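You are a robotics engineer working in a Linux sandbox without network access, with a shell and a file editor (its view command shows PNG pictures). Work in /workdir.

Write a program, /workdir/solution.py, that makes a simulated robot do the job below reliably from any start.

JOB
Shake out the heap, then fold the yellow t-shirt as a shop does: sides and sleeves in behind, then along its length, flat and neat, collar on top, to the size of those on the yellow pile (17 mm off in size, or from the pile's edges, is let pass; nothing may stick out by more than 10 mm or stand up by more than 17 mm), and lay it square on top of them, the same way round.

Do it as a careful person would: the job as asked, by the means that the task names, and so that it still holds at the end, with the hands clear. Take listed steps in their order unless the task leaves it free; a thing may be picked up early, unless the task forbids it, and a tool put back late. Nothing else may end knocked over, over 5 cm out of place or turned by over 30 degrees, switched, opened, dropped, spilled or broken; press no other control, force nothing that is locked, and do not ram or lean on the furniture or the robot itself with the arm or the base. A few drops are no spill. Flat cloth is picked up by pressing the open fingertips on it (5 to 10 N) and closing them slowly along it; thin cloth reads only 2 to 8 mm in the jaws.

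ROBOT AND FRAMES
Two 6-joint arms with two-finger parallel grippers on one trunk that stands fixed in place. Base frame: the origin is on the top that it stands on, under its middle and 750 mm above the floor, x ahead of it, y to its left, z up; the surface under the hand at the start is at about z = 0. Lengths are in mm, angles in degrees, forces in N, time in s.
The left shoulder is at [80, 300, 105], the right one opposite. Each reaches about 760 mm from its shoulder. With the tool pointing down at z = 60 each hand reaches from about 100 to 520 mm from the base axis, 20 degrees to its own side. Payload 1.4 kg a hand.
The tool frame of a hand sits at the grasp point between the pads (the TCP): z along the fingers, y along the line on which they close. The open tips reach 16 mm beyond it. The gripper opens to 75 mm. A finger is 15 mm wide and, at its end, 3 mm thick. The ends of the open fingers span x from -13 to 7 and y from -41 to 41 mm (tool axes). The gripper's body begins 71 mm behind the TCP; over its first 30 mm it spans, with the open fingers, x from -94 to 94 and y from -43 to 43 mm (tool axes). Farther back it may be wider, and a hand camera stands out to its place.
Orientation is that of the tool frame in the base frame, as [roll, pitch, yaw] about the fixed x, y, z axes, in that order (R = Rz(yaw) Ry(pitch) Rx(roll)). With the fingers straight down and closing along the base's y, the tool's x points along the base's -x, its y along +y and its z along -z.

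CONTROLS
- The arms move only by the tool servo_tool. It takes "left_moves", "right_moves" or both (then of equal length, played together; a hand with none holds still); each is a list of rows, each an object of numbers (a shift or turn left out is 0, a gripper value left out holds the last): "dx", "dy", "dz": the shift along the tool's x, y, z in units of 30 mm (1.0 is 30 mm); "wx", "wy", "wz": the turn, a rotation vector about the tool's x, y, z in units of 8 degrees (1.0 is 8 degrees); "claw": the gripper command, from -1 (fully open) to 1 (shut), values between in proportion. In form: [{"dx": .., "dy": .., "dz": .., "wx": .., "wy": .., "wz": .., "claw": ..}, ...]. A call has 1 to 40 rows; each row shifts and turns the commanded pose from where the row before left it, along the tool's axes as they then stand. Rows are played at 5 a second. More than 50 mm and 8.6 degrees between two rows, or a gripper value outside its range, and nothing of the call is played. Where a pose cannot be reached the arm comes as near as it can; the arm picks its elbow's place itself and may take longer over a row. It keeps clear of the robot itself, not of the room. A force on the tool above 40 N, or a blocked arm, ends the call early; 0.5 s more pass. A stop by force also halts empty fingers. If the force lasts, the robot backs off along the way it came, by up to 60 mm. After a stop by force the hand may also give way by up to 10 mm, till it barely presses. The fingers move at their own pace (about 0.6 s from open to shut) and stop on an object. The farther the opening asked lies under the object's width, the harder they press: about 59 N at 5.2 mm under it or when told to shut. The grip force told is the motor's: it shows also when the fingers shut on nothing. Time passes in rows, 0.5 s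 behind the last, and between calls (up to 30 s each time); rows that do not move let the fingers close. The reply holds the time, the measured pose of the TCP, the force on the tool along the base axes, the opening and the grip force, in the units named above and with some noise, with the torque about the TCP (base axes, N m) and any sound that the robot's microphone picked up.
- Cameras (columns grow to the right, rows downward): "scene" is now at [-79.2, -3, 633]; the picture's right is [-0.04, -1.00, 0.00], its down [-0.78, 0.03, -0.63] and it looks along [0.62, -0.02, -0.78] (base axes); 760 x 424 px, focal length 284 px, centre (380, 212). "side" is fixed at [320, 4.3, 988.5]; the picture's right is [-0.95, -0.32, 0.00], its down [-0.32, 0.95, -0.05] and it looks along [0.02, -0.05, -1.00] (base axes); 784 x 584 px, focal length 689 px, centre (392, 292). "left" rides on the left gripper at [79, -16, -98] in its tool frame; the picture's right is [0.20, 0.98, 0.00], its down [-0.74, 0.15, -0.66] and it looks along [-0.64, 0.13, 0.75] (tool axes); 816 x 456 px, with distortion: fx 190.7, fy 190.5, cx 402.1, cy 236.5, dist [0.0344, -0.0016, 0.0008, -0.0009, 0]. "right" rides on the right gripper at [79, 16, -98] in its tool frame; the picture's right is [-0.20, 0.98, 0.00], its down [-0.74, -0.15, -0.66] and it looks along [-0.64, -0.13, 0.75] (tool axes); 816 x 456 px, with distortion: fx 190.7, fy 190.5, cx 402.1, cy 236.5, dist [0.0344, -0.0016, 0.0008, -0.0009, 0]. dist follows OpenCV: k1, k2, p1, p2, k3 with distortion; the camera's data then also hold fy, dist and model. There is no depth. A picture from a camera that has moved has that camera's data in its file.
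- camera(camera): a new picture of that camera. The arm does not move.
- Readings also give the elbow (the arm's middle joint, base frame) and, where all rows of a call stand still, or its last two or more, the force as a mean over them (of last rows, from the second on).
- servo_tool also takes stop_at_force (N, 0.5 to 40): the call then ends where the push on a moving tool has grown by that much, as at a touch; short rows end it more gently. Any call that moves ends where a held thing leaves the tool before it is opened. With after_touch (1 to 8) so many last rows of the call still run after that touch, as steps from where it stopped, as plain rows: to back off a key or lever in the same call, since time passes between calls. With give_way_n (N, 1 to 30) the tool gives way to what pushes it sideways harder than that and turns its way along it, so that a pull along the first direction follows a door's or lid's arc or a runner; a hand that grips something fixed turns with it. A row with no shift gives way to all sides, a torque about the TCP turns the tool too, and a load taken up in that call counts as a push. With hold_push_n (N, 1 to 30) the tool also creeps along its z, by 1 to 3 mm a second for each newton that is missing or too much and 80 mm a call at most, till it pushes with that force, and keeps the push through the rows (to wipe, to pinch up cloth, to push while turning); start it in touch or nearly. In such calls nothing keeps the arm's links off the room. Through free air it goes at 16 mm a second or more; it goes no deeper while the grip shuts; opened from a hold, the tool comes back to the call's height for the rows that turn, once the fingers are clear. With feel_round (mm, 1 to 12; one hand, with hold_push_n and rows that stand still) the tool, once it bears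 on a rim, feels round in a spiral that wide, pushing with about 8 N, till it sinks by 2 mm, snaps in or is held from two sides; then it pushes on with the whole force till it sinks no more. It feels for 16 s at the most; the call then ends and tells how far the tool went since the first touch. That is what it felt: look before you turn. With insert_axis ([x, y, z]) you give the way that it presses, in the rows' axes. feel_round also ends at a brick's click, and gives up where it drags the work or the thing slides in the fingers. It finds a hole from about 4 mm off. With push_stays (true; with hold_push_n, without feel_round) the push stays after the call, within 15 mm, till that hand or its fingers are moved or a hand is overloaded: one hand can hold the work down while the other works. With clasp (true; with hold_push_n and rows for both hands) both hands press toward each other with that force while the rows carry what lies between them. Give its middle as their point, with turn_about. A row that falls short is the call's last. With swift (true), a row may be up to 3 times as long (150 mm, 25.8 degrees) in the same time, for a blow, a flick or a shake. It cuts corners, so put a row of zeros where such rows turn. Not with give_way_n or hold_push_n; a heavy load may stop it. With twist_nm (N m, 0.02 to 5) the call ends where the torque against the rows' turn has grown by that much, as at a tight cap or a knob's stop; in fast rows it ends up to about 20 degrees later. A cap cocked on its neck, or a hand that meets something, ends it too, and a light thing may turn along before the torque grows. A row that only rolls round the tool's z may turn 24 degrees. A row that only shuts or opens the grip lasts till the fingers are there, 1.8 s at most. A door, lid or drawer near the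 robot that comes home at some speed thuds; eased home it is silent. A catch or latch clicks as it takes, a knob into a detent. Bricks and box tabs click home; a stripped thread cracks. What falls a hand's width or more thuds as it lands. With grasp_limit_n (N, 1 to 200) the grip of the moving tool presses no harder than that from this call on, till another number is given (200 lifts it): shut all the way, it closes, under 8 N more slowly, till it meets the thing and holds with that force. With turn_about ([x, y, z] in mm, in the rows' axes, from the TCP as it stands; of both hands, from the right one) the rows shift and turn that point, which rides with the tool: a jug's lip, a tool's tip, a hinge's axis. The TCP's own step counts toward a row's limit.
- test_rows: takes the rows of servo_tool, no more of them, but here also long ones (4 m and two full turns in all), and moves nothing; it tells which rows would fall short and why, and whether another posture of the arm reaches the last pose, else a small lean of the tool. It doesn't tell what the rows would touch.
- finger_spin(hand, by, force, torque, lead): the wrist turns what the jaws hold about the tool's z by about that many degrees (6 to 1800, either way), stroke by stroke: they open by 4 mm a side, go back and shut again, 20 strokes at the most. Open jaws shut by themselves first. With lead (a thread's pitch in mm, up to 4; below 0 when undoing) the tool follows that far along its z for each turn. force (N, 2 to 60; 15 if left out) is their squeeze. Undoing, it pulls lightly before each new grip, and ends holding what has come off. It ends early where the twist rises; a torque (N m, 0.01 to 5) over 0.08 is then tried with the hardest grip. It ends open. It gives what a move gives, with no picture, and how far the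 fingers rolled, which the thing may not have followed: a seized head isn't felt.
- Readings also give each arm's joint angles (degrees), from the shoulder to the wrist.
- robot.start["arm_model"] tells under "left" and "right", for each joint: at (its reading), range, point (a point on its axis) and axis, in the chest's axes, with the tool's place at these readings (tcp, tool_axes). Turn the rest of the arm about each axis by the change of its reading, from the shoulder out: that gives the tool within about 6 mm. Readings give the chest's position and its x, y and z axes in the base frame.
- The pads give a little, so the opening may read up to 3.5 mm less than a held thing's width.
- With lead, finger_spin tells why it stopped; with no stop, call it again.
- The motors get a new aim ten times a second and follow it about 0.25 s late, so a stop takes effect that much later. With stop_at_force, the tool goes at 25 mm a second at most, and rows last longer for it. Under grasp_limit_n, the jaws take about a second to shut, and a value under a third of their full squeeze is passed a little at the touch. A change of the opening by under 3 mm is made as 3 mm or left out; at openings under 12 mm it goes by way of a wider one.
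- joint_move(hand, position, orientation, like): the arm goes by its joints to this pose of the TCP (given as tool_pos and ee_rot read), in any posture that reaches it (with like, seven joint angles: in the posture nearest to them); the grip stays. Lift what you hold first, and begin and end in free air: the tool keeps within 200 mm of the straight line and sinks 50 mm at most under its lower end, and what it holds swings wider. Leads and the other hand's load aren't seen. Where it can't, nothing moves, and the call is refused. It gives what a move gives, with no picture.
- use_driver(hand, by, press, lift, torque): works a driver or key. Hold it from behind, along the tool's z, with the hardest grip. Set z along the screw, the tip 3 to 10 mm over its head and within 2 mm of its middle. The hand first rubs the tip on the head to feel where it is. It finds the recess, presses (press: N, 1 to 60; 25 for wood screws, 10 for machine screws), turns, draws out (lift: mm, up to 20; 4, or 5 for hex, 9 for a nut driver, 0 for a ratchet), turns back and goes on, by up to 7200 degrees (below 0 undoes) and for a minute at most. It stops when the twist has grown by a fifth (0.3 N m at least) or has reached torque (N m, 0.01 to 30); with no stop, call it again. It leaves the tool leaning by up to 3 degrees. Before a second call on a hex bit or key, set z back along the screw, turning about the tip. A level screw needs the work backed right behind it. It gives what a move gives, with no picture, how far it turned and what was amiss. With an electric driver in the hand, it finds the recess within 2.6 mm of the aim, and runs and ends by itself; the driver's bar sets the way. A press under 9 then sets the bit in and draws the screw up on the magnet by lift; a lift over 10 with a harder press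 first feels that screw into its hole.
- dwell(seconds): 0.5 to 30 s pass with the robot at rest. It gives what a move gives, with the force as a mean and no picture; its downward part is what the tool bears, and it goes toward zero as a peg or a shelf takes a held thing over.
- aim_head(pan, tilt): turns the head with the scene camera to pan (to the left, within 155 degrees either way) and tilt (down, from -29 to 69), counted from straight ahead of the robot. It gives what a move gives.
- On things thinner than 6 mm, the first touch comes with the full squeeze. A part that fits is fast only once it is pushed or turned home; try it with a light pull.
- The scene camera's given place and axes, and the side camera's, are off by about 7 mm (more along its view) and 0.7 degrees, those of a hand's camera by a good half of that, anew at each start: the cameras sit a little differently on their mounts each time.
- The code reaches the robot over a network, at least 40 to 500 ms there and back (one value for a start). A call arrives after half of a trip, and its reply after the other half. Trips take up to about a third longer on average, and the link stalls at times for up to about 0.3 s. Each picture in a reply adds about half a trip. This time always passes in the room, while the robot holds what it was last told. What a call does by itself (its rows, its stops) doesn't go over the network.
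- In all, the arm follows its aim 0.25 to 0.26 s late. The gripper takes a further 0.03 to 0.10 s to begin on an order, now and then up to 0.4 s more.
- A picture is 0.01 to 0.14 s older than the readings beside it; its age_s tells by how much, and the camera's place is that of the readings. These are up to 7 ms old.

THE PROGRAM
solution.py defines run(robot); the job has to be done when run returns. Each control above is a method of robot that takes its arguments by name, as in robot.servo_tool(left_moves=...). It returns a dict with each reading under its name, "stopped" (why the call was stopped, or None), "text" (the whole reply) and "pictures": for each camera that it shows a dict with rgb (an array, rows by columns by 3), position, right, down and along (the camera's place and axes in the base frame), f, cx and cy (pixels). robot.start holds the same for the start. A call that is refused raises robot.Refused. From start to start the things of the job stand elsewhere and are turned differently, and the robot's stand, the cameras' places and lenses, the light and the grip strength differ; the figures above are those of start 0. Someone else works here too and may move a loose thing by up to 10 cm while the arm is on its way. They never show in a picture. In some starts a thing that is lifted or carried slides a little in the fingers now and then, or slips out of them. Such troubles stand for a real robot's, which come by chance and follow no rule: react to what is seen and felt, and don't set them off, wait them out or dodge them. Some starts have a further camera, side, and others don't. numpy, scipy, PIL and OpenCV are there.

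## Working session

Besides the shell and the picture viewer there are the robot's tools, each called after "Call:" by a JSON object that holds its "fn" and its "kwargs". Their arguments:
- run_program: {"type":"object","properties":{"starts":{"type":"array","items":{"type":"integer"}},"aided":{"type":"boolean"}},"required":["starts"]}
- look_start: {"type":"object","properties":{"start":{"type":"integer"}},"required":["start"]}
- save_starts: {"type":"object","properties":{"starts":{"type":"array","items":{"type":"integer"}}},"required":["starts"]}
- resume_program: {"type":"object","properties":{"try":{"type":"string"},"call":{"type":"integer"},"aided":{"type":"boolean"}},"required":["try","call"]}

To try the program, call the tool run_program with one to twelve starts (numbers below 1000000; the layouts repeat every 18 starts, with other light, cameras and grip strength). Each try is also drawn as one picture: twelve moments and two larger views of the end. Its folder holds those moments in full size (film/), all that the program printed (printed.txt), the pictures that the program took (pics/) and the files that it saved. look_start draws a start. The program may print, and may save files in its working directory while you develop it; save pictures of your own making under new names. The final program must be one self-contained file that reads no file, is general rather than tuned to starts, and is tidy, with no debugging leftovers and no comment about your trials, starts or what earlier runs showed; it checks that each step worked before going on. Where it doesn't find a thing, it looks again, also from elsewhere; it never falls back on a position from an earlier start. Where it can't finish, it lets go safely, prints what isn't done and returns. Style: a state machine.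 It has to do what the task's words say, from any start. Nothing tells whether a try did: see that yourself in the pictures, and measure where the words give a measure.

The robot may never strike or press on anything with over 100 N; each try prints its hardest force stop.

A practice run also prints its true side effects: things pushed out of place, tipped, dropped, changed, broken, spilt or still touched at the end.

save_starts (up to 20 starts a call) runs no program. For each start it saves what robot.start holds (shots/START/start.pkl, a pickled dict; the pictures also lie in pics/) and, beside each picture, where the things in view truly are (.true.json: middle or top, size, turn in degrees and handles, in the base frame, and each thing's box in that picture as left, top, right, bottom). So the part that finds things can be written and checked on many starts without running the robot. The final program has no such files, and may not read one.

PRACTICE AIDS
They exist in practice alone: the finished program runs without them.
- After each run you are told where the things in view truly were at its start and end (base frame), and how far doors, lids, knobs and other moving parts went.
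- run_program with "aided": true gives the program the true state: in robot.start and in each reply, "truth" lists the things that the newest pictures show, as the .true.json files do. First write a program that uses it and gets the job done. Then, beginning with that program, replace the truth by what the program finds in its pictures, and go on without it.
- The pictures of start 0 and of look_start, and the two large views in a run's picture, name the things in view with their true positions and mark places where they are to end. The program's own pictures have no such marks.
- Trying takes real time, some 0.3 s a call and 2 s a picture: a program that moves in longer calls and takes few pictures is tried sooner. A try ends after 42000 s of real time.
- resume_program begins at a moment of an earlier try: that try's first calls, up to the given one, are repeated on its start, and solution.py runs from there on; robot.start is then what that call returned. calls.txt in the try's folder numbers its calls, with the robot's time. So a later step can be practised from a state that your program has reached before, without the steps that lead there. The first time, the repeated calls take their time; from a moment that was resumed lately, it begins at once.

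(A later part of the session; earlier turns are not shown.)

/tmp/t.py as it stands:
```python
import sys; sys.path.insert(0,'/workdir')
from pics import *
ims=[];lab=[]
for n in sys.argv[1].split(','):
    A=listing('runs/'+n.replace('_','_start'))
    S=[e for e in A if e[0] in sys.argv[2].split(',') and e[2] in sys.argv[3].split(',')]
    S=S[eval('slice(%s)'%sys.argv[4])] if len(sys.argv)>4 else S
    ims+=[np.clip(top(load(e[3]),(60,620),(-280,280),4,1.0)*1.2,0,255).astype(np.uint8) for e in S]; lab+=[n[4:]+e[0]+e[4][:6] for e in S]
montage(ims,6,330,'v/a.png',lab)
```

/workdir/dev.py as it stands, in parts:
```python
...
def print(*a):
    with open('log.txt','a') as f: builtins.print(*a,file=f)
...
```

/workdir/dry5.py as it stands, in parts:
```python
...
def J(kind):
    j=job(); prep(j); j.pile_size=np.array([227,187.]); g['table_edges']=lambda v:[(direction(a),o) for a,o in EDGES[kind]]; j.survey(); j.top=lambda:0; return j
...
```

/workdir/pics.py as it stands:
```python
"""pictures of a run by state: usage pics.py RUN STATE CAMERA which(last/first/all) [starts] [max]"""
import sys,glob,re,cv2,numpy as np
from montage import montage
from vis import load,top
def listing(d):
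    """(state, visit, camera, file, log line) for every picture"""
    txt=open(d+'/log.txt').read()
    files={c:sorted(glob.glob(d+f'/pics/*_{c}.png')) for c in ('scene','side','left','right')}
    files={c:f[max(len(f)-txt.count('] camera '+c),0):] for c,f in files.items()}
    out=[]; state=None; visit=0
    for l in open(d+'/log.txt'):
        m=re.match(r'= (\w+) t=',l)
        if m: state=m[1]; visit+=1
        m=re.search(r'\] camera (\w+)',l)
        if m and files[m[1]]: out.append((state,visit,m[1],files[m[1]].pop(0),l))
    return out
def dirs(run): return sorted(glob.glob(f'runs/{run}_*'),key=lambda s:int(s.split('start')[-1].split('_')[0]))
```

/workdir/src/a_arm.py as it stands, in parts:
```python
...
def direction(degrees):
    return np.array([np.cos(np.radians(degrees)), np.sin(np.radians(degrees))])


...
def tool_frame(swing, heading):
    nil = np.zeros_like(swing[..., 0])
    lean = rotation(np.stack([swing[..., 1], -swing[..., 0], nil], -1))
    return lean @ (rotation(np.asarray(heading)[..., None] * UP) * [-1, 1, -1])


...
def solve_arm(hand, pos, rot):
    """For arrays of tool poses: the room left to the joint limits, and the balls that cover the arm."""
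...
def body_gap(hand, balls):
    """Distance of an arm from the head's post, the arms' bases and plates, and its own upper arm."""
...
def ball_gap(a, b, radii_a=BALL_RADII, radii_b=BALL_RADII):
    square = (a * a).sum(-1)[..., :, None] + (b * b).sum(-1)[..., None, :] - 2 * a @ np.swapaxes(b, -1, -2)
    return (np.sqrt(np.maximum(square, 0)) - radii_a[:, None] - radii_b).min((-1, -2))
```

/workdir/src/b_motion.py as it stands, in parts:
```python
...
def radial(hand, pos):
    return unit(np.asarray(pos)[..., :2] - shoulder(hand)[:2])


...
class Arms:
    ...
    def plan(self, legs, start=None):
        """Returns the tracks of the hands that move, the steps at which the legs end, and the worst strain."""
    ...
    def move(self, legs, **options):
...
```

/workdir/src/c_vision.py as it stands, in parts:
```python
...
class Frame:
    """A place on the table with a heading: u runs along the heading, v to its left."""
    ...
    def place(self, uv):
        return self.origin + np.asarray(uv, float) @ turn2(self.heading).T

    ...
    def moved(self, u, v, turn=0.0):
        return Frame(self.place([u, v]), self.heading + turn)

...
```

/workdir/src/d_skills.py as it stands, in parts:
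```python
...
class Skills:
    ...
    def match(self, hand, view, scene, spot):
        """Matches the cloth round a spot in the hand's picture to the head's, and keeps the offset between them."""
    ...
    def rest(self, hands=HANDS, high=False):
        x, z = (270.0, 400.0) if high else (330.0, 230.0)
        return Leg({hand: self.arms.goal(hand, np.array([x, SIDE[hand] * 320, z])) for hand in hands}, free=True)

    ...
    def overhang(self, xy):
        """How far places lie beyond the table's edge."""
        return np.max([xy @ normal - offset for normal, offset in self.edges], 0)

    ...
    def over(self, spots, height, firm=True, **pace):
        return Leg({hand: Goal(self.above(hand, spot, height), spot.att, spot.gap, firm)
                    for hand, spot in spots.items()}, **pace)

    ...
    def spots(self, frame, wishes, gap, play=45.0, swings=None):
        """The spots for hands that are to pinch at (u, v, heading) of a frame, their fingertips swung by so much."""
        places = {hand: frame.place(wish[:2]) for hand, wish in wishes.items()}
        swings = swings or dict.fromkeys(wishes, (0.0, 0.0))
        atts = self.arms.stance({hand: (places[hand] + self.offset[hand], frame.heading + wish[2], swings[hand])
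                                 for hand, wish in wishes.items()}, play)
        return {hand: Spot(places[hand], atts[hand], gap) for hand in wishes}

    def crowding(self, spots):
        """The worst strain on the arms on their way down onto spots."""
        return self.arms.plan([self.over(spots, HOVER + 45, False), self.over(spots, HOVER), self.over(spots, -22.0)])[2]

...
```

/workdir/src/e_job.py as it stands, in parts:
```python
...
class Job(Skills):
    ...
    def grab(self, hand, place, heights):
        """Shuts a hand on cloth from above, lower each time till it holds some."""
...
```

```bash
cd /workdir && grep -h "stopped in row" runs/067_start*/log.txt runs/065_start*/log.txt | grep -v ">>" | cut -c1-420; grep -B8 "stopped in row" runs/067_start224/log.txt | cut -c1-250 | head -20; tail -5 runs/067_start233/printed.txt; sed -n 1,60p dry5.py; cat /tmp/st.py
```

```text
 #391 [6841s t=774.2]   stopped in row 2 (left hand): the arm was blocked (arm near the other arm); the commanded pose is now the measured one | l6 [150,-152,40] e[3,-2,3] a[13,0,-19] F[1,-1,0] g31.2/0 | r6 [455,-196,26] e[2,-1,-2] a[30,7,10] F[1,0,-1] g31.0/0
 #151 [2935s t=259.5]   stopped in row 2 (right hand): the held thing left the tool; the commanded pose is now the measured one | r3 [349,65,42] e[3,0,27] a[9,5,32] F[4,5,3] g16.2/0
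 #350 [5998s t=773.0]   stopped in row 4 (left hand): the force on the tool passed its limit at 40 N (the readings are from after the stop); the commanded pose is now the measured one | l4 [300,82,26] e[-1,6,-29] a[29,-41,-98] F[-1,0,-1] g64.1/0 | r4 [302,-52,39] e[5,6,-27] a[29,24,100] F[0,0,0] g63.6/0
 #160 [3942s t=334.4]   stopped in row 15 (right hand): the held thing left the tool; the commanded pose is now the measured one | l29 [426,-78,187] e[96,-398,-43] a[26,2,4] F[1,0,0] g45.2/0 | r29 [425,-208,268] e[0,2,2] a[33,8,14] F[0,-1,1] g0.3/0
 #387 [6780s t=] camera left 
    match right [451, -204] offset [3, 9] level 5 moved 3
    match left [150, -148] offset [-3, -2] level 2 moved 22
 #388 [6800s t=770.8]    | l7 [149,-152,24] e[-15,-15,-28] a[13,0,-19] F[2,-5,9] g31.0/0 | r7 [462,-193,17] e[9,5,-38] a[30,7,10] F[-4,-1,5] g31.0/0
 #389 [6815s t=771.9]    | l1 [150,-152,25] e[3,-3,21] a[13,0,-19] F[0,-3,8] g31.0/0 | r1 [467,-191,16] e[13,4,8] a[30,7,10] F[-1,-1,5] g31.0/0
    match right [451, -204] offset [14, 9] level -4 moved 10
    match left [150, -148] offset [-6, -2] level 4 moved 3
 #390 [6834s t=773.2]    | l3 [150,-152,38] e[3,-2,32] a[13,0,-19] F[-1,8,-1] g31.2/0 | r3 [454,-195,26] e[0,0,26] a[30,7,10] F[-5,-2,-1] g31.0/0
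 #391 [6841s t=774.2]   stopped in row 2 (left hand): the arm was blocked (arm near the other arm); the commanded pose is now the measured one | l6 [150,-152,40] e[3,-2,3] a[13,0,-19] F[1,-1,0] g31.2/0 | r6 [455,-196,26] e[2,-1,-2] a[30,7,10] F[1,0,-
   >> stopped in row 2 (left hand): the arm was blocked (arm near the other arm); the commanded pose is now the measured one
park_tray: the fingers hold too little
check_stack: the shirt does not lie square on the pile
exec(open('/workdir/dry4.py').read().split("if __name__=='__main__':\n for")[0])
g=globals(); realFolded=Folded
EDGES={'plain':((0,555),(90,425),(180,190),(-90,900)),'slant':((-45,895),(45,398),(135,428),(-135,350))}
def J(kind):
    j=job(); prep(j); j.pile_size=np.array([227,187.]); g['table_edges']=lambda v:[(direction(a),o) for a,o in EDGES[kind]]; j.survey(); j.top=lambda:0; return j
for kind in sys.argv[1:] or EDGES:
    j=J(kind); B=j.bench; print('=====',kind,I(B.origin),B.heading)
    for half,tilt,dep in ((240,0,215),(225,4,260),(150,0,420),(165,30,390),(165,-30,330),(220,0,340),(220,20,400),(190,-24,300)):
        j=J(kind); j.arms.move([j.abreast(400,half,490)]); j.half_span=half; j.drape=D(tilt=tilt,middle=-2*tilt,depth=dep)
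        show(f'lay {half} {tilt} {dep}',j,j.lay_lower_edge)
    for holder in HANDS:
      for L in (200,320,520):
        j=J(kind); j.holder=holder; j.holds_end=True; j.arms.move([Leg({holder:Goal(np.array([300,50*SIDE[holder],30.]),attitude(-40*SIDE[holder]),0.)},free=True)])
        j.look_at_hanging=lambda h:D(t=(0,550-L)); j.take=lambda f:tip_take(j,*((-20,-60) if kind=='slant' and j.holder=='left' else (20,30)))(f); show(f'hang {holder} {L}',j,j.hang)
        if L>400:
            j.tauten=lambda *a:j.arms.move([j.abreast(400,230,490)]) or 230; show('  stretch',j,j.stretch); show('  trade',j,j.trade)
    for name in ('turn_over','spread'):
        j=J(kind); j.arms.gap=dict(left=0.,right=0.); j.arms.move([j.along_hem(BASE,420,146,490,82)]); j.half_span=146; show(name,j,getattr(j,name))
    for fr in (Frame((330,-110),66),Frame((330,0),0),B.moved(122,0)):
        j=J(kind); sp=j.spots(fr,{h:(0,SIDE[h]*142,-90*SIDE[h]) for h in HANDS},34.)
        j.take=lambda f:j.pinch(sp,None); j.half_span=142; j.look_at_hanging=lambda h:D(depths=lambda:[0],print_depth=lambda:None)
        show(f'take {I(fr.origin)} {fr.heading} {[I(s.att) for s in sp.values()]}',j,j.take_hem)
    def take(f,*a):
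        sp=f(None); j.pinch(sp,None); return sp
    for reach,vv in ((180,0),(220,0),(210,-22),(210,22)):
        j=J(kind); j.shirt=B.moved(130,vv,-vv/5); j.sides_open=list(HANDS); j.take=take
        g['lying']=lambda *a:D(border=lambda ax,sg,*k:np.array([[u,sg*reach] for u in range(240,340,5)],float),edge=lambda ax,sg,lo,hi:[(158 if lo<100 else 110)*sg])
        show(f'side {reach}',j,j.fold_side); show('side',j,j.fold_side)
    for hx,hy,off,e in ((120,12,((3,-20),(0,-10)),80),(135,0,((0,0),(0,0)),78),(125,-10,((-12,-8),(-10,12)),80),(135,0,((5,10),(5,-10)),82)):
        j=J(kind); j.shirt=B.moved(hx,hy,1); j.offset={h:np.array(o,float) for h,o in zip(HANDS,off)}
        g['Spread']=lambda sc,f,h:D(frame=f,length=430,half=88,shape=D(edge=lambda ax,sg,*k:[e*sg if ax else 0],width=lambda *a:176))
        j.take=take; j.shoulder_corner=lambda h,f,g:np.array([358,92*SIDE[h]])
        show(f'len {off}',j,j.fold_length)
    for o in ((372,0,188),(405,-10,175)):
        j=J(kind); j.shirt=B.moved(*o); g['Folded']=lambda sc,f,h:D(frame=f); show('flatten',j,j.flatten)
        j.pile=B.moved(*PARKED); j.sight_rim=lambda:(j.arms.move([Leg(j.rim_goal(j.pile,150,10,22.)),Leg(j.rim_goal(j.pile,70,6))]),j.pile)[1]
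        j.arms.move([j.rest(high=True)]); show('slide',j,lambda:j.slide_tray(Frame((392,-225 if kind=='plain' else -260),1)))
        j.find_pile=lambda:(D(light=0,sample=lambda *a:np.ones((175,164))),None); j.picture=lambda c:D(light=0,sample=lambda *a:np.zeros((175,164)))
        j.arms.move([j.rest(high=True)]); realShape=Shape; g['Shape']=lambda *a:D(tip=lambda w,d:np.array([12,-47*np.sign(w[1])])); show('sight',j,j.sight_pile); g['Shape']=realShape
        g['lying']=lambda *a:D(edge=lambda ax,sg,*k:[88*sg if ax else -108]); j.take=take
        show('stack',j,j.stack); show('pats',j,j.flatten_stack); show('above',j,lambda:(j.look_from_above(),j.arms.move([j.rest(high=True)])))
import os; os.chdir('/workdir')
import sys; sys.argv=['x']; sys.path.insert(0,'/workdir')
exec(open('/workdir/dry5.py').read().split("for kind in sys")[0])
for kind,vv,turn in (('slant',0,0),('slant',-5,4),('slant',-22,4)):
    side=-1
    j=J(kind); j.arms.move([j.rest()]); sh=j.bench.moved(125,vv,turn); at_cuff='right'; at_hem='left'; print(kind,vv,turn)
    for near,play,S in CORNER_STANCES+((0,20,0),(0,25,-3),(58,20,0)):
        near+=22
        sw={at_cuff:2*direction(sh.heading-90*side),at_hem:-S*radial(at_hem,sh.place([near,150*side]))}
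        sp=j.spots(sh,{at_cuff:(330,200*side,0),at_hem:(near,150*side,0)},30.,play,sw); s=sp[at_hem]
        tr,ends,w=j.arms.plan([j.over(sp,HOVER+45,False),j.over(sp,HOVER),j.over(sp,-15)])
        P={h:solve_arm(h,tr[h][:,:3],tool_frame(tr[h][:,3:5],tr[h][:,5])) for h in HANDS}
        g=ball_gap(P['left'][1],P['right'][1]); k=g.argmin(); a,b=P['left'][1][k],P['right'][1][k]
        M=np.linalg.norm(a[:,None]-b,axis=-1)-BALL_RADII[:,None]-BALL_RADII
        print(f"  {near}/{play}/{S} L{I(s.att)} R{I(sp['right'].att)} crowd {j.crowding(sp):.1f} plan {w:.1f} armgap {g.min():.0f}@{k}/{ends} balls {np.unravel_index(M.argmin(),M.shape)} body {body_gap('left',P['left'][1]).min():.0f} slack {P['left'][0].min():.0f}".replace('np.int64',''))
```

```bash
cd /workdir && cp -r src /tmp/src_bak_067 && cat > /tmp/st2.py <<'E'
import os; os.chdir('/workdir')
import sys; sys.argv=['x']; sys.path.insert(0,'/workdir')
exec(open('/workdir/dry5.py').read().split("for kind in sys")[0])
for o in ((144,-98,20),(135,-70,14)):
    side=-1
    j=J('slant'); j.arms.move([j.rest()]); sh=Frame(o[:2],o[2]); at_cuff='right'; at_hem='left'; print(o)
    for near,play,S in CORNER_STANCES+((0,85,0),(20,85,0),(58,85,0),(0,30,-12),(58,30,-12)):
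        near+=22
        sw={at_cuff:2*direction(sh.heading-90*side),at_hem:-S*radial(at_hem,sh.place([near,150*side]))}
        sp=j.spots(sh,{at_cuff:(378,165*side,0),at_hem:(near,150*side,0)},30.,play,sw); s=sp[at_hem]
        tr,ends,w=j.arms.plan([j.over(sp,HOVER+45,False),j.over(sp,HOVER),j.over(sp,-15)])
        P={h:solve_arm(h,tr[h][:,:3],tool_frame(tr[h][:,3:5],tr[h][:,5])) for h in HANDS}
        g=ball_gap(P['left'][1],P['right'][1]); k=g.argmin(); a,b=P['left'][1][k],P['right'][1][k]
        M=np.linalg.norm(a[:,None]-b,axis=-1)-BALL_RADII[:,None]-BALL_RADII
        print(f"  {near}/{play}/{S} L{I(s.att)} R{I(sp['right'].att)} crowd {j.crowding(sp):.1f} plan {w:.1f} armgap {g.min():.0f}@{k}/{ends} end {g[-1]:.0f} balls {np.unravel_index(M.argmin(),M.shape)} body {body_gap('left',P['left'][1]).min():.0f} slack {P['left'][0].min():.0f}".replace('np.int64',''))
E
time python /tmp/st2.py; python /tmp/t.py 067_230,065_212 check_spread,fold_length side
```

```text
(144, -98, 20)
  22/20.0/5 L[49, 5, 0] R[15, 15, 40] crowd 4.2 plan 4.2 armgap -44@51/[42, 48, 52] end -42 balls ((5), (16)) body -58 slack -15
  22/30.0/2 L[-7, -6, 50] R[28, 36, 50] crowd 2.3 plan 2.2 armgap -21@50/[42, 46, 50] end -21 balls ((10), (12)) body 46 slack -0
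  22/28.0/-3 L[-6, -10, 48] R[29, 35, 48] crowd 2.0 plan 2.0 armgap -18@46/[42, 46, 50] end -6 balls ((10), (14)) body 43 slack 2
  42/25.0/0 L[-7, -7, 45] R[31, 34, 45] crowd 1.8 plan 1.8 armgap -14@45/[41, 45, 49] end -5 balls ((10), (12)) body 58 slack 3
  80/50.0/2 L[34, -18, -30] R[42, 17, 20] crowd 3.1 plan 3.1 armgap -38@40/[40, 44, 48] end 2 balls ((9), (12)) body 23 slack 11
  22/85/0 L[21, -45, -65] R[34, 30, 39] crowd 1.3 plan 1.1 armgap -1@42/[42, 46, 50] end 7 balls ((9), (14)) body 26 slack 15
  42/85/0 L[19, -41, -65] R[39, 24, 29] crowd 1.7 plan 1.7 armgap -12@41/[41, 45, 49] end 7 balls ((9), (14)) body 46 slack 15
  80/85/0 L[25, -37, -56] R[34, 30, 39] crowd 1.4 plan 1.4 armgap -8@40/[40, 44, 48] end 13 balls ((9), (12)) body 78 slack 15
  22/30/-12 L[-4, -18, 43] R[38, 24, 30] crowd 1.8 plan 1.8 armgap -14@42/[42, 46, 50] end 11 balls ((9), (12)) body 39 slack 7
  80/30/-12 L[-2, -18, 47] R[25, 33, 50] crowd 0.6 plan 0.6 armgap 6@40/[40, 44, 48] end 25 balls ((9), (11)) body 95 slack 7Traceback (most recent call last):
  File "/tmp/st2.py", line 6, in <module>
    j=J('slant'); j.arms.move([j.rest()]); sh=Frame(o[:2],o[2]); at_cuff='right'; at_hem='left'; print(o)
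  File "<string>", line 5, in J
IndexError: only integers, slices (`:`), ellipsis (`...`), numpy.newaxis (`None`) and integer or boolean arrays are valid indices

real	0m9.158s
user	0m7.126s
sys	0m2.081s
```

View /workdir/v/a.png

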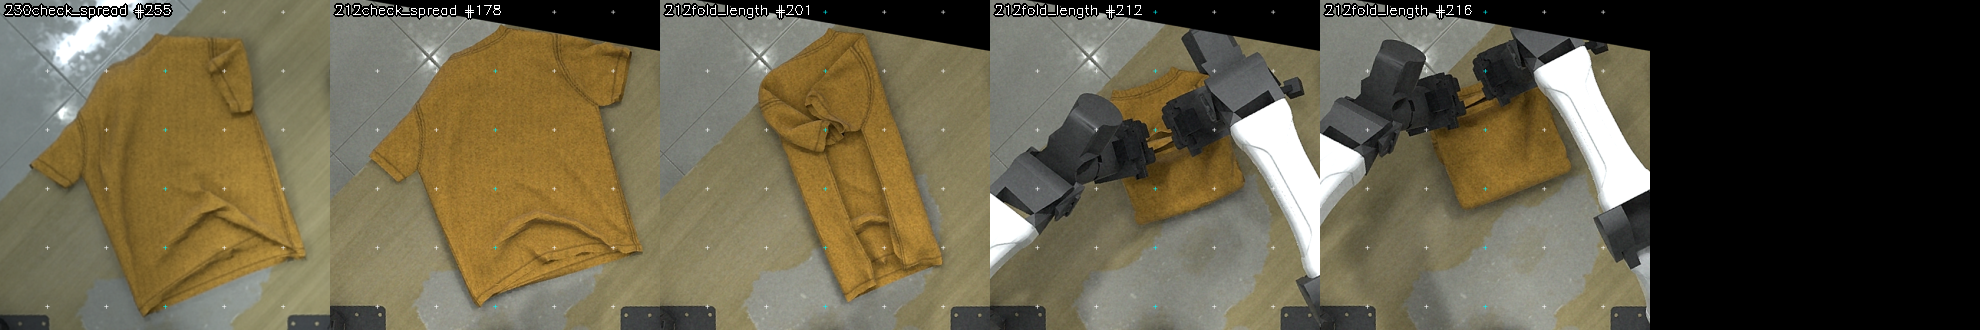

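```bash
cd /workdir && cat > /tmp/st2.py <<'E'
import os; os.chdir('/workdir')
import sys; sys.argv=['x']; sys.path.insert(0,'/workdir')
exec(open('/workdir/dry5.py').read().split("for kind in sys")[0])
j0=J('slant')
for turn in (15,10,5,0):
  for shift in (-15,-35,-55,-75):
    Bn=Frame((390+abs(turn),shift),turn).moved(-390,0); ov=j0.overhang(Bn.place([[400,235]]))[0]
    if not -10<ov<22: continue
    for dv,dt in ((0,0),(-13,4)):
        sh=Bn.moved(125,dv,dt); side=-1; out=[]
        j=J('slant'); j.arms.move([j.rest()]); at_cuff='right'; at_hem='left'
        for near,play,S in CORNER_STANCES+((0,85,0),(58,85,0),(58,30,-10)):
            near+=max(22.0, 150 - sh.place([0, 150 * side])[0])
            sw={at_cuff:2*direction(sh.heading-90*side),at_hem:-S*radial(at_hem,sh.place([near,150*side]))}
            sp=j.spots(sh,{at_cuff:(350,190*side,0),at_hem:(near,150*side,0)},30.,play,sw); out.append(round(j.crowding(sp),1))
        print(turn,shift,'over',I(ov),I(sh.origin),sh.heading,out,flush=True)
E
time python /tmp/st2.py
```

```text
15 -15 over 4 [149, -84] 15.0 [1.3, 0.7, 0.7, 0.7, 1.7, 0.6, 1.5, 0.3]
15 -15 over 4 [152, -96] 19.0 [1.4, 0.9, 1.0, 0.8, 2.3, 1.1, 1.2, 0.1]
10 -15 over 17 [139, -61] 10.0 [1.0, 1.1, 1.1, 0.7, 1.3, 0.8, 1.4, 0.2]
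10 -15 over 17 [141, -74] 14.0 [1.3, 1.0, 1.0, 0.7, 1.3, 0.6, 1.3, 0.0]
10 -35 over 3 [139, -81] 10.0 [1.5, 1.6, 1.4, 0.7, 1.2, 1.3, 1.3, 0.2]
10 -35 over 3 [141, -94] 14.0 [1.4, 1.2, 1.2, 0.9, 1.7, 0.6, 1.2, 0.1]
5 -35 over 15 [131, -58] 5.0 [1.6, 1.4, 1.0, 0.7, 0.9, 1.4, 1.8, 0.0]
5 -35 over 15 [132, -71] 9.0 [1.5, 1.4, 1.5, 0.7, 0.8, 1.4, 0.9, 0.0]
5 -55 over 1 [131, -78] 5.0 [3.7, 2.0, 1.9, 1.2, 0.6, 2.2, 0.8, 0.1]
5 -55 over 1 [132, -91] 9.0 [4.4, 2.0, 1.8, 1.1, 1.8, 1.7, 1.2, 0.1]
0 -55 over 12 [125, -55] 0.0 [2.2, 2.3, 1.2, 1.6, 1.3, 1.6, 1.4, 0.5]
0 -55 over 12 [125, -68] 4.0 [3.0, 2.1, 1.7, 1.4, 0.9, 2.4, 1.1, 0.3]
0 -75 over -2 [125, -75] 0.0 [2.7, 2.4, 2.2, 1.9, 0.6, 2.3, 1.1, 0.2]
0 -75 over -2 [125, -88] 4.0 [3.1, 2.6, 2.4, 1.8, 1.7, 2.3, 1.0, 0.2]
real	0m56.784s
user	0m43.504s
sys	0m13.437s
```

```bash
cd /workdir && cat > /tmp/un.py <<'E'
import sys,glob,re
for d in sorted(glob.glob(f'runs/{sys.argv[1]}_start*')):
    if len(sys.argv)>2 and d[-3:] not in sys.argv[2]: continue
    o=[]
    for l in open(d+'/log.txt'):
        m=re.match(r'= (\w+) t=([\d.]+)',l)
        if m:
            s=m[1]
            if s in('grab_heap','fold_side') and (not o or not o[-1].startswith('\n    FOLD')): o.append(f"\n    {'FOLD' if s=='fold_side' else 'grab'}@{float(m[2]):.0f}")
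            elif s=='grab_heap': o.append(f"\n    grab@{float(m[2]):.0f}")
            elif s in dict(hang=1,stretch=1,trade=1,untwist=1,lay_lower_edge=1,take_hem=1,turn_over=1,spread=1): o.append({'hang':'H','stretch':'S','trade':'T','untwist':'U','lay_lower_edge':'LAY','take_hem':'HEM','turn_over':'TURN','spread':'SPREAD'}[s])
        m=re.search(r'hang area (\d+)k print (\d+).*depths (\[.*?\]) half (\d+) \S+ (\[.*\])',l)
        if m:
            t=eval(m[5])
            if o[-1] in('H','T'): o[-1]+=str(max(eval(m[3])))
            else: o[-1]+=f"(h{m[4]} t{t[0]} d{t[1]} w{t[2]} o{t[3]}{' P' if int(m[2])>2000 else ''})"
        if 'hem half' in l: o[-1]+=l.split()[-1]
        if 'retry' in l and o and 'FOLD' not in o[-1]: o[-1]+='r'
        if 'TROUBLE' in l and o and 'FOLD' not in o[-1]: o.append('!'+' '.join(l.split('|')[0].split()[3:]))
    print(d[-3:],' '.join(o))
E
python /tmp/un.py 067; python /tmp/un.py 065
```

```text
216 
    grab@26 H326 H348 H418 S(h202 t-14 d204 w336 o42) T274 S(h239 t30 d193 w324 o58 P) T359 S(h218 t0 d278 w264 o9) LAY HEM134(h140 t-2 d381 w210 o128 P) SPREAD 
    FOLD@236 
    grab@496 H205 H365 H495 S(h158 t40 d126 w204 o5) U H329 H457 S(h202 t-12 d214 w216 o88) T292 S(h221 t-4 d227 w288 o0) LAY HEM146(h150 t8 d390 w222 o120 P) SPREAD 
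    FOLD@736
217 
    grab@10 H217 H518 S(h200 t10 d245 w270 o-3) LAY HEM140(h144 t26 d367 w264 o53 P) SPREAD 
    FOLD@120 
    grab@370 H266 H467 S(h182 t6 d258 w306 o35) LAY HEM164(h168 t-30 d347 w300 o47) TURN HEM157(h161 t-40 d355 w198 o118 P) SPREAD HEM157(h161 t-40 d351 w198 o81 P) SPREAD HEM154(h158 t-40 d348 w198 o54 P) SPREAD !the shirt does not lie flat 
    grab@589 H313 H458 S(h240 t22 d212 w258 o83 P) T302 S(h218 t-4 d226 w294 o-5) LAY HEM143(h147 t4 d390 w210 o129 P) SPREAD 
    FOLD@751
220 
    grab@25 H388 H445 S(h221 t34 d175 w294 o31 P) T283 S(h174 t-8 d272 w288 o-1) LAY HEM139(h143 t-2 d383 w246 o91 P) SPREAD 
    FOLD@185 
    grab@404 H277 H298 H528 S(h181 t-30 d213 w204 o96) T245 S(h161 t28 d99 w198 o92) U H404 S(h203 t-20 d156 w222 o108) T214 S(h140 t18 d280 w234 o14) LAY HEM105 S(h112 t40 d237 w282 o40) T328 S(h201 t40 d168 w312 o-6) T243 S(h160 t-32 d150 w258 o61) T190 H
222 
    grab@9 H250 H365 H309 H389 S(h217 t10 d147 w276 o101) T184 H285 H343 H432 S(h223 t32 d175 w240 o88) T259 S(h198 t32 d148 w240 o11) T240 S(h258 t18 d205 w288 o75 P) T313 S(h214 t4 d43 w306 o14) T143 H325 H413 S(h240 t40 d118 w306 o16) !the shirt does not come open 
    grab@396 H310 H470 S(h253 t-24 d187 w330 o23 P) T284 S(h178 t16 d291 w222 o90) T312 S(h252 t-20 d188 w228 o153) T312 S(h200 t4 d210 w312 o52) T237 S(h181 t40 d109 w210 o7) U H323 H380 H418 S(h242 t-18 d158 w252 o104) T213 S(h121 t-22 d197 w108 o40) T200 S(h160 t-40 d280 w216 o80 P) T
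223 
    grab@9 H218 H500 S(h191 t-12 d308 w276 o5) LAY HEM143(h147 t-4 d389 w264 o61 P) SPREAD 
    FOLD@132 
    grab@385 H419 H447 S(h182 t22 d184 w282 o45) T239 S(h181 t8 d107 w252 o96) U H438 S(h222 t24 d150 w264 o104) T248 S(h202 t-10 d141 w270 o99) T215 S(h133 t40 d251 w198 o118 P) T278 S(h221 t38 d188 w312 o1) T286 S(h159 t-24 d265 w192 o26) T328 S(h201 t-18 d189 w204 o87 P) T280 S(h201 t-6 d215 w288 o-6) LAY HEM144(h148 t4 d369 w228 o99 P) SPREAD 
    FOLD@733 
    grab@976
224 
    grab@10 H364 H432 S(h242 t24 d221 w330 o79 P) T363 S(h223 t-6 d258 w288 o3) LAY HEM142(h146 t0 d390 w222 o117 P) SPREAD 
    FOLD@168 
    grab@434 H267 H423 S(h234 t-40 d203 w246 o42) T290 S(h139 t40 d126 w204 o-3) U H239 H420 S(h241 t34 d195 w342 o19) T276 S(h161 t8 d120 w276 o73) U H398 S(h201 t6 d184 w228 o107 P) T248 S(h199 t0 d238 w264 o0) LAY HEM142(h146 t12 d392 w264 o15 P) SPREAD 
    FOLD@744
225 
    grab@12 H413 H442 S(h220 t-30 d147 w288 o3) T218 S(h161 t36 d186 w192 o129) T355 S(h223 t40 d156 w240 o24 P) T290 S(h178 t-22 d292 w204 o106) T325 S(h212 t4 d64 w330 o81) T171 H294 H503 S(h220 t-2 d163 w276 o123) T312 S(h179 t40 d295 w240 o89 P) T364 S(h232 t-40 d169 w240 o12) T255 S(h183 t-26 d95 w246 o54) U H411 S(h200 t22 d234 w222 o138 P) !the shirt does not come open 
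    grab@495 H386 H345 H512 S(h183 t-4 d268 w300 o-1) LAY HEM139(h143 t8 d414 w264 o106 P) SPREAD 
    FOLD@642 
    grab@731
226 
    grab@37 H341 H438 S(h182 t-16 d141 w252 o97) T235 S(h180 t-6 d102 w246 o120) U H430 S(h199 t-22 d152 w240 o134) T278 S(h210 t-20 d146 w222 o143) T283 S(h201 t24 d59 w252 o68) T188r S(h177 t10 d91 w336 o54) U H475 S(h193 t22 d97 w318 o51) T208 S(h158 t18 d149 w138 o168) T255 S(h203 t-16 d101 w252 o122) T204 S(h139 t-2 d59 w276 o13) U H !the shirt does not come open 
    grab@435 H288 H464 S(h241 t-38 d177 w234 o39) T319 S(h200 t-28 d270 w234 o81 P) T352 S(h238 t4 d211 w246 o16) LAY HEM144(h148 t-6 d368 w258 o71 P) SPREAD 
    FOLD@618 
    grab@922
229 
    grab@11 H234 H545 S(h221 t0 d280 w306 o0) LAY HEM142(h146 t-26 d388 w252 o82 P) SPREAD 
    FOLD@134 
    grab@435 H275 H382 H384 H433 S(h200 t40 d183 w234 o15) T193 S(h140 t32 d112 w324 o32) U H377 H413 S(h198 t28 d204 w216 o48) T261 S(h140 t40 d129 w138 o99) U H263 H
230 
    grab@25 H200 H370 H487 S(h202 t-8 d141 w306 o59) T221 S(h198 t40 d96 w96 o172) T276 S(h242 t-16 d195 w252 o96) T278 S(h222 t4 d269 w324 o-6) LAY HEM149(h153 t-26 d383 w246 o48) TURN HEMrrr !the fingers hold too little 
    grab@310 H232 H459 S(h242 t-20 d172 w342 o71) T305 S(h202 t8 d288 w282 o3) LAY HEM148(h152 t16 d387 w240 o90) TURN HEM137(h141 t10 d406 w276 o30 P) SPREAD 
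    FOLD@501 
    grab@551 H268 H389 H318 H367 H371 H360 H
232 
    grab@9 H506 H219 H472 S(h222 t0 d259 w288 o-3) LAY HEM142(h146 t10 d393 w210 o152 P) SPREAD 
    FOLD@152
233 
    grab@47 H407 H396 S(h218 t12 d171 w282 o99) T293 S(h201 t40 d143 w174 o192) T256 S(h220 t10 d172 w282 o99) T294 S(h213 t36 d134 w330 o34) T291 S(h220 t26 d107 w282 o93) T261 S(h219 t-14 d87 w306 o75) T213 S(h221 t24 d237 w270 o77) T325 S(h239 t2 d235 w288 o1) LAY HEM144(h148 t14 d368 w246 o102) TURN HEMrr134(h140 t4 d422 w264 o47 P) SPREAD 
    FOLD@542 
    grab@908
197 
    grab@26 H413(h0 t-40 d302 w120 o82)(h0 t-40 d292 w120 o82) H554(h0 t40 d441 w114 o62)(h0 t40 d424 w114 o62) S(h218 t4 d198 w228 o82)(h218 t0 d196 w228 o81)(h218 t0 d213 w234 o72)(h218 t4 d202 w204 o106)(h218 t10 d179 w234 o95)(h218 t16 d244 w204 o92)(h218 t14 d212 w246 o55) T291(h218 t-40 d214 w120 o107)(h218 t-40 d224 w108 o96) S(h201 t-6 d283 w300 o-2) LAY HEM144(h148 t16 d376 w222 o108) TURN HEM141(h145 t2 d385 w270 o57 P) SPREAD HEM146(h150 t6 d378 w276 o48 P) SPREAD 
    FOLD@308 
    grab@366 H355(h150 t-40 d286 w84 o131)(h150 t40 d238 w114 o76) H
198 
    grab@23 H199(h0 t40 d122 w162 o43)(h0 t40 d119 w144 o52) H471(h0 t-40 d326 w96 o114)(h0 t40 d396 w84 o121) S(h193 t4 d233 w246 o8) LAY HEM139(h143 t-2 d367 w246 o112 P) SPREAD 
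    FOLD@142 
    grab@367 H312(h143 t40 d214 w60 o142)(h143 t-40 d247 w78 o147) H
199 
    grab@11 H221(h0 t-40 d204 w78 o67)(h0 t40 d152 w156 o39) H458(h0 t40 d376 w132 o86)(h0 t-6 d449 w102 o19) S(h219 t-40 d129 w282 o46)(h219 t-36 d131 w294 o55)(h219 t18 d209 w228 o34)(h219 t-34 d118 w288 o66)(h219 t-40 d139 w282 o50)(h219 t-40 d149 w300 o63)(h219 t16 d218 w216 o27) T245(h219 t-40 d171 w162 o84)(h219 t-40 d184 w150 o69) S(h157 t24 d248 w246 o70 P)(h157 t14 d221 w288 o8 P)(h157 t-20 d327 w180 o105 P)(h157 t22 d254 w270 o26 P) LAY HEM151(h155 t12 d365 w234 o22) TURN HEM177 S(h221 t0 d280 w264 o9) LAY HEM144(h148 t16 d373 w252 o98) TURN HEM133(h140 t8 d392 w264 o84 P) SPREAD 
    FOLD@368
200 
    grab@11 H222(h0 t-40 d218 w72 o102)(h0 t40 d147 w168 o28) H506(h0 t40 d372 w120 o108)(h0 t40 d371 w96 o119) S(h201 t-2 d255 w306 o0) LAY HEM145(h149 t-8 d390 w258 o119 P) SPREAD HEM145(h149 t4 d396 w270 o90 P) SPREAD 
    FOLD@198 
    grab@473
201 
    grab@26 H337(h0 t16 d311 w102 o42)(h0 t40 d257 w120 o50) H447(h0 t16 d447 w96 o19)(h0 t-40 d316 w150 o112) S(h221 t28 d200 w246 o127)(h221 t36 d245 w264 o133)(h221 t30 d207 w252 o117)(h221 t30 d209 w252 o119)(h221 t24 d206 w234 o132)(h221 t-40 d181 w276 o31)(h221 t-40 d161 w264 o0) T348(h221 t-40 d249 w132 o90)(h221 t-40 d229 w144 o97) S(h170 t-22 d253 w258 o82 P)(h170 t40 d324 w150 o74 P)(h170 t-18 d268 w300 o54 P)(h170 t-24 d203 w324 o92 P)(h170 t-18 d246 w318 o54 P)(h170 t-18 d223 w312 o95 P)(h170 t-18 d315 w252 o117 P) T354(h170 t-38 d247 w156 o97 P)(h170 t-40 d235 w174 o86) S(h241 t-36 d158 w276 o-7)(h241 t-38 d161 w276 o-5)(h241 t-40 d168 w282 o-3)(h241 t34 d170 w294 o9)(h241 t-24 d123 w318 o59)(h241 t-2 d249 w234 o54)(h241 t32 d203 w336 o55) T341(h241 t-40 d243 w120 o116)(h241 t40 d296 w114 o110) S(h180 t-22 d240 w258 o38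)(h180 t2 d170 w252 o28)(h180 t-8 d227 w270 o11) LAY HEM143(h147 t-34 d330 w234 o37) TURN HEM139(h143 t10 d389 w270 o49 P) SPREAD 
    FOLD@372 
    grab@626
202 
    grab@24 H221(h0 t-40 d206 w126 o67)(h0 t-40 d211 w78 o77) H392(h0 t40 d320 w96 o66)(h0 t40 d327 w108 o56) S(h198 t40 d148 w168 o3)(h198 t40 d134 w174 o-6)(h198 t-24 d99 w186 o162)(h198 t40 d160 w156 o14)(h198 t-26 d99 w192 o162)(h198 t40 d157 w180 o3)(h198 t40 d141 w180 o-4) T242(h198 t-32 d180 w120 o109)(h198 t40 d172 w84 o80) S(h152 t-20 d106 w270 o91)(h152 t-20 d107 w384 o-3)(h152 t-26 d111 w252 o140)(h152 t-22 d106 w294 o75)(h152 t-20 d109 w288 o75)(h152 t-28 d109 w336 o59)(h152 t-20 d116 w306 o65) U H379(h152 t22 d358 w102 o25)(h152 t2 d373 w120 o-8) H390(h152 t-30 d354 w150 o18)(h152 t-24 d370 w174 o15) S(h182 t16 d166 w300 o45)(h182 t14 d163 w294 o36)(h182 t16 d168 w300 o37)(h182 t20 d218 w306 o117)(h182 t-18 d97 w228 o97)(h182 t16 d167 w252 o94)(h182 t4 d166 w270 o72) T217(h182 t24 d201 w174 o14)(h182 t40 d156 w132 o65) S(h139 t-40 d95 w306 o50)(h139 t-40 d103 w288 o72)(h139 t-38 d103 w366 o6)(h139 t-4 d202 w132 o35)(h139 t-40 d123 w276 o174)(h139 t-28 d89 w306 o-7)(h139 t-36 d96 w378 o4) U H498(h139 t-26 d447 w114 o28)(h139 t-40 d409 w96 o61) S(h200 t20 d176 w288 o48)(h200 t18 d160 w258 o88)(h200 t-40 d174 w240 o74)(h200 t16 d187 w252 o78)(h200 t-40 d178 w240 o61)(h200 t30 d207 w318 o44)(h200 t0 d150 w246 o117) T239(h200 t-40 d193 w144 o63)(h200 t-40 d195 w144 o86) S(h155 t-18 d272 w246 o10) LAY HEM106 S(h118 t30 d377 w168 o52)(h118 t40 d420 w192 o64)(h118 t34 d309 w192 o37)(h118 t34 d377 w192 o36)(h118 t16 d367 w192 o37)(h118 t32 d394 w198 o14)(h118 t40 d329 w228 o37) LAY HEM124(h140 t-2 d331 w276 o1) LAY HEM139(h143 t-18 d372 w252 o18) TURN HEM143(h147 t-14 d394 w270 o65 P) SPREAD 
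    FOLD@581
203 
    grab@26 H346(h0 t-40 d282 w108 o51)(h0 t0 d356 w78 o9) H479(h0 t-40 d332 w132 o55)(h0 t-40 d319 w90 o99) S(h203 t40 d177 w264 o7)(h203 t40 d185 w246 o29)(h203 t40 d205 w246 o62)(h203 t28 d162 w234 o132)(h203 t40 d186 w276 o21)(h203 t40 d176 w288 o-1)(h203 t36 d173 w264 o22) T236(h203 t-36 d179 w168 o96)(h203 t-40 d175 w150 o50) S(h137 t18 d59 w156 o98)(h137 t26 d75 w162 o78)(h137 t24 d72 w168 o78)(h137 t26 d75 w168 o81)(h137 t14 d54 w204 o93)(h137 t30 d85 w156 o103)(h137 t-40 d153 w150 o2) T159(h137 t-40 d153 w126 o24)(h137 t-40 d137 w162 o-9) H409(h137 t16 d414 w90 o2)(h137 t40 d322 w96 o48) S(h241 t6 d198 w246 o74)(h241 t4 d188 w282 o51)(h241 t8 d147 w252 o137)(h241 t40 d227 w312 o105)(h241 t14 d207 w276 o109)(h241 t4 d218 w234 o95)(h241 t-40 d156 w330 o33) T287(h241 t-18 d258 w138 o48)(h241 t-28 d256 w156 o18) S(h201 t-30 d104 w228 o170)(h201 t40 d188 w168 o21)(h201 t-40 d131 w162 o316)(h201 t-36 d109 w264 o127)(h201 t-36 d111 w270 o109)(h201 t-40 d98 w318 o0)(h201 t-26 d150 w294 o72) T276(h201 t-40 d192 w180 o59)(h201 t-40 d186 w180 o78) S(h243 t8 d222 w246 o76 P)(h243 t40 d250 w258 o118)(h243 t20 d217 w318 o75)(h243 t10 d228 w246 o86)(h243 t-40 d149 w342 o31)(h243 t8 d224 w246 o73)(h243 t-38 d138 w300 o55) T326(h243 t-2 d345 w96 o37)(h243 t40 d264 w180 o84) S(h221 t0 d265 w294 o0) LAY HEM148(h152 t-6 d364 w228 o132 P) SPREAD 
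    FOLD@481
208 
    grab@47 H339(h0 t-32 d296 w114 o37)(h0 t-40 d267 w114 o68) H575(h0 t40 d453 w108 o65)(h0 t40 d480 w72 o43) S(h241 t18 d250 w222 o100 P)(h241 t24 d304 w300 o101 P)(h241 t-34 d163 w342 o46 P)(h241 t14 d252 w246 o70 P)(h241 t28 d268 w282 o107 P)(h241 t18 d255 w246 o78 P)(h241 t22 d242 w264 o105 P) T352(h241 t40 d305 w144 o66)(h241 t40 d263 w132 o83) S(h201 t-12 d276 w234 o12) LAY HEM106 S(h131 t-16 d399 w246 o32 P) LAY HEM134(h140 t-22 d384 w174 o108) TURN HEM133(h140 t20 d396 w192 o41 P) T396(h140 t26 d362 w132 o23)(h140 t26 d384 w144 o31) !a move ended short of its goal U H !no cloth hangs from the hand U H !no cloth hangs from the hand U H !no cloth hangs from the hand U H !no cloth hangs from the hand
209 
    grab@27 H370(h0 t40 d286 w102 o66)(h0 t-40 d267 w156 o64) H470(h0 t-40 d312 w138 o114)(h0 t-40 d311 w114 o99) S(h201 t-32 d150 w264 o107)(h201 t-30 d148 w240 o128)(h201 t-36 d174 w282 o119)(h201 t-30 d154 w270 o111)(h201 t-30 d152 w270 o111)(h201 t-36 d158 w228 o149)(h201 t-28 d157 w252 o128) T313(h201 t40 d242 w66 o138)(h201 t-40 d199 w60 o176) S(h200 t36 d259 w252 o85)(h200 t40 d254 w288 o103)(h200 t-32 d251 w354 o68)(h200 t32 d215 w252 o74)(h200 t40 d325 w318 o91)(h200 t40 d246 w306 o83)(h200 t28 d268 w222 o78) T444(h200 t40 d381 w90 o56)(h200 t-40 d285 w102 o222) S(h198 t-8 d221 w270 o6) LAY HEM141(h145 t-36 d361 w204 o68) TURN HEM142(h146 t22 d399 w270 o37 P) SPREAD 
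    FOLD@330 
    grab@411
210 
    grab@22 H337(h0 t40 d235 w90 o87)(h0 t-38 d276 w90 o83) H482(h0 t-40 d307 w96 o122)(h0 t-40 d337 w90 o98) S(h258 t24 d205 w312 o69 P)(h258 t24 d186 w336 o42 P)(h258 t26 d209 w282 o97 P)(h258 t38 d245 w360 o83 P)(h258 t-40 d129 w270 o67 P)(h258 t0 d94 w258 o189 P)(h258 t36 d204 w294 o41 P) T339(h258 t40 d254 w132 o101)(h258 t40 d311 w138 o88) S(h214 t12 d72 w312 o62)(h214 t-28 d158 w228 o91)(h214 t-12 d333 w378 o-7)(h214 t-12 d301 w318 o2) LAY HEM128(h140 t8 d371 w264 o63 P) SPREAD 
    FOLD@203 
    grab@454
212 
    grab@28 H337(h0 t6 d330 w96 o34)(h0 t38 d223 w108 o57) H528(h0 t-40 d395 w90 o125)(h0 t-16 d245 w132 o-9) H378(h0 t-40 d341 w108 o46)(h0 t40 d313 w114 o91) S(h203 t12 d218 w216 o158)(h203 t10 d219 w228 o158)(h203 t10 d248 w258 o131)(h203 t10 d230 w252 o126)(h203 t12 d236 w210 o179)(h203 t20 d258 w282 o157)(h203 t-10 d157 w282 o176) T281(h203 t0 d287 w132 o51)(h203 t2 d289 w144 o23) S(h239 t14 d215 w252 o84)(h239 t-34 d143 w306 o58)(h239 t18 d224 w258 o103)(h239 t30 d241 w348 o68)(h239 t16 d223 w246 o93)(h239 t24 d218 w324 o71)(h239 t36 d250 w288 o102) T342(h239 t40 d283 w174 o19)(h239 t40 d272 w198 o50) S(h221 t2 d254 w306 o1) LAY HEM149(h153 t-30 d371 w252 o62) TURN HEM136(h140 t30 d382 w258 o27 P) SPREAD 
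    FOLD@365
213 
    grab@24 H405(h0 t-40 d295 w102 o98)(h0 t-12 d379 w102 o44) H400(h0 t0 d413 w114 o12)(h0 t40 d377 w96 o19) S(h218 t40 d155 w192 o6 P)(h218 t26 d115 w186 o69 P)(h218 t34 d141 w192 o14 P)(h218 t40 d171 w186 o26 P)(h218 t-22 d108 w234 o130 P)(h218 t-20 d110 w252 o118)(h218 t14 d160 w174 o96) T205(h218 t-40 d152 w156 o81)(h218 t-40 d158 w150 o63) S(h140 t-12 d325 w204 o14 P)(h140 t-34 d290 w156 o68 P)(h140 t-6 d331 w210 o5 P)(h140 t0 d260 w222 o-6 P)(h140 t-6 d331 w234 o-5 P) LAY HEM124(h140 t-22 d373 w222 o40) TURN HEM166 S(h239 t22 d247 w294 o69 P)(h239 t18 d243 w288 o56 P)(h239 t6 d207 w264 o59 P)(h239 t28 d243 w348 o85 P)(h239 t28 d205 w342 o72 P)(h239 t22 d342 w300 o60 P)(h239 t30 d249 w330 o106 P) T389(h239 t0 d389 w102 o24)(h239 t40 d354 w150 o72 P) S(h222 t-8 d230 w264 o9) LAY HEM136(h140 t-12 d374 w264 o68 P) SPREAD 
    FOLD@344
```

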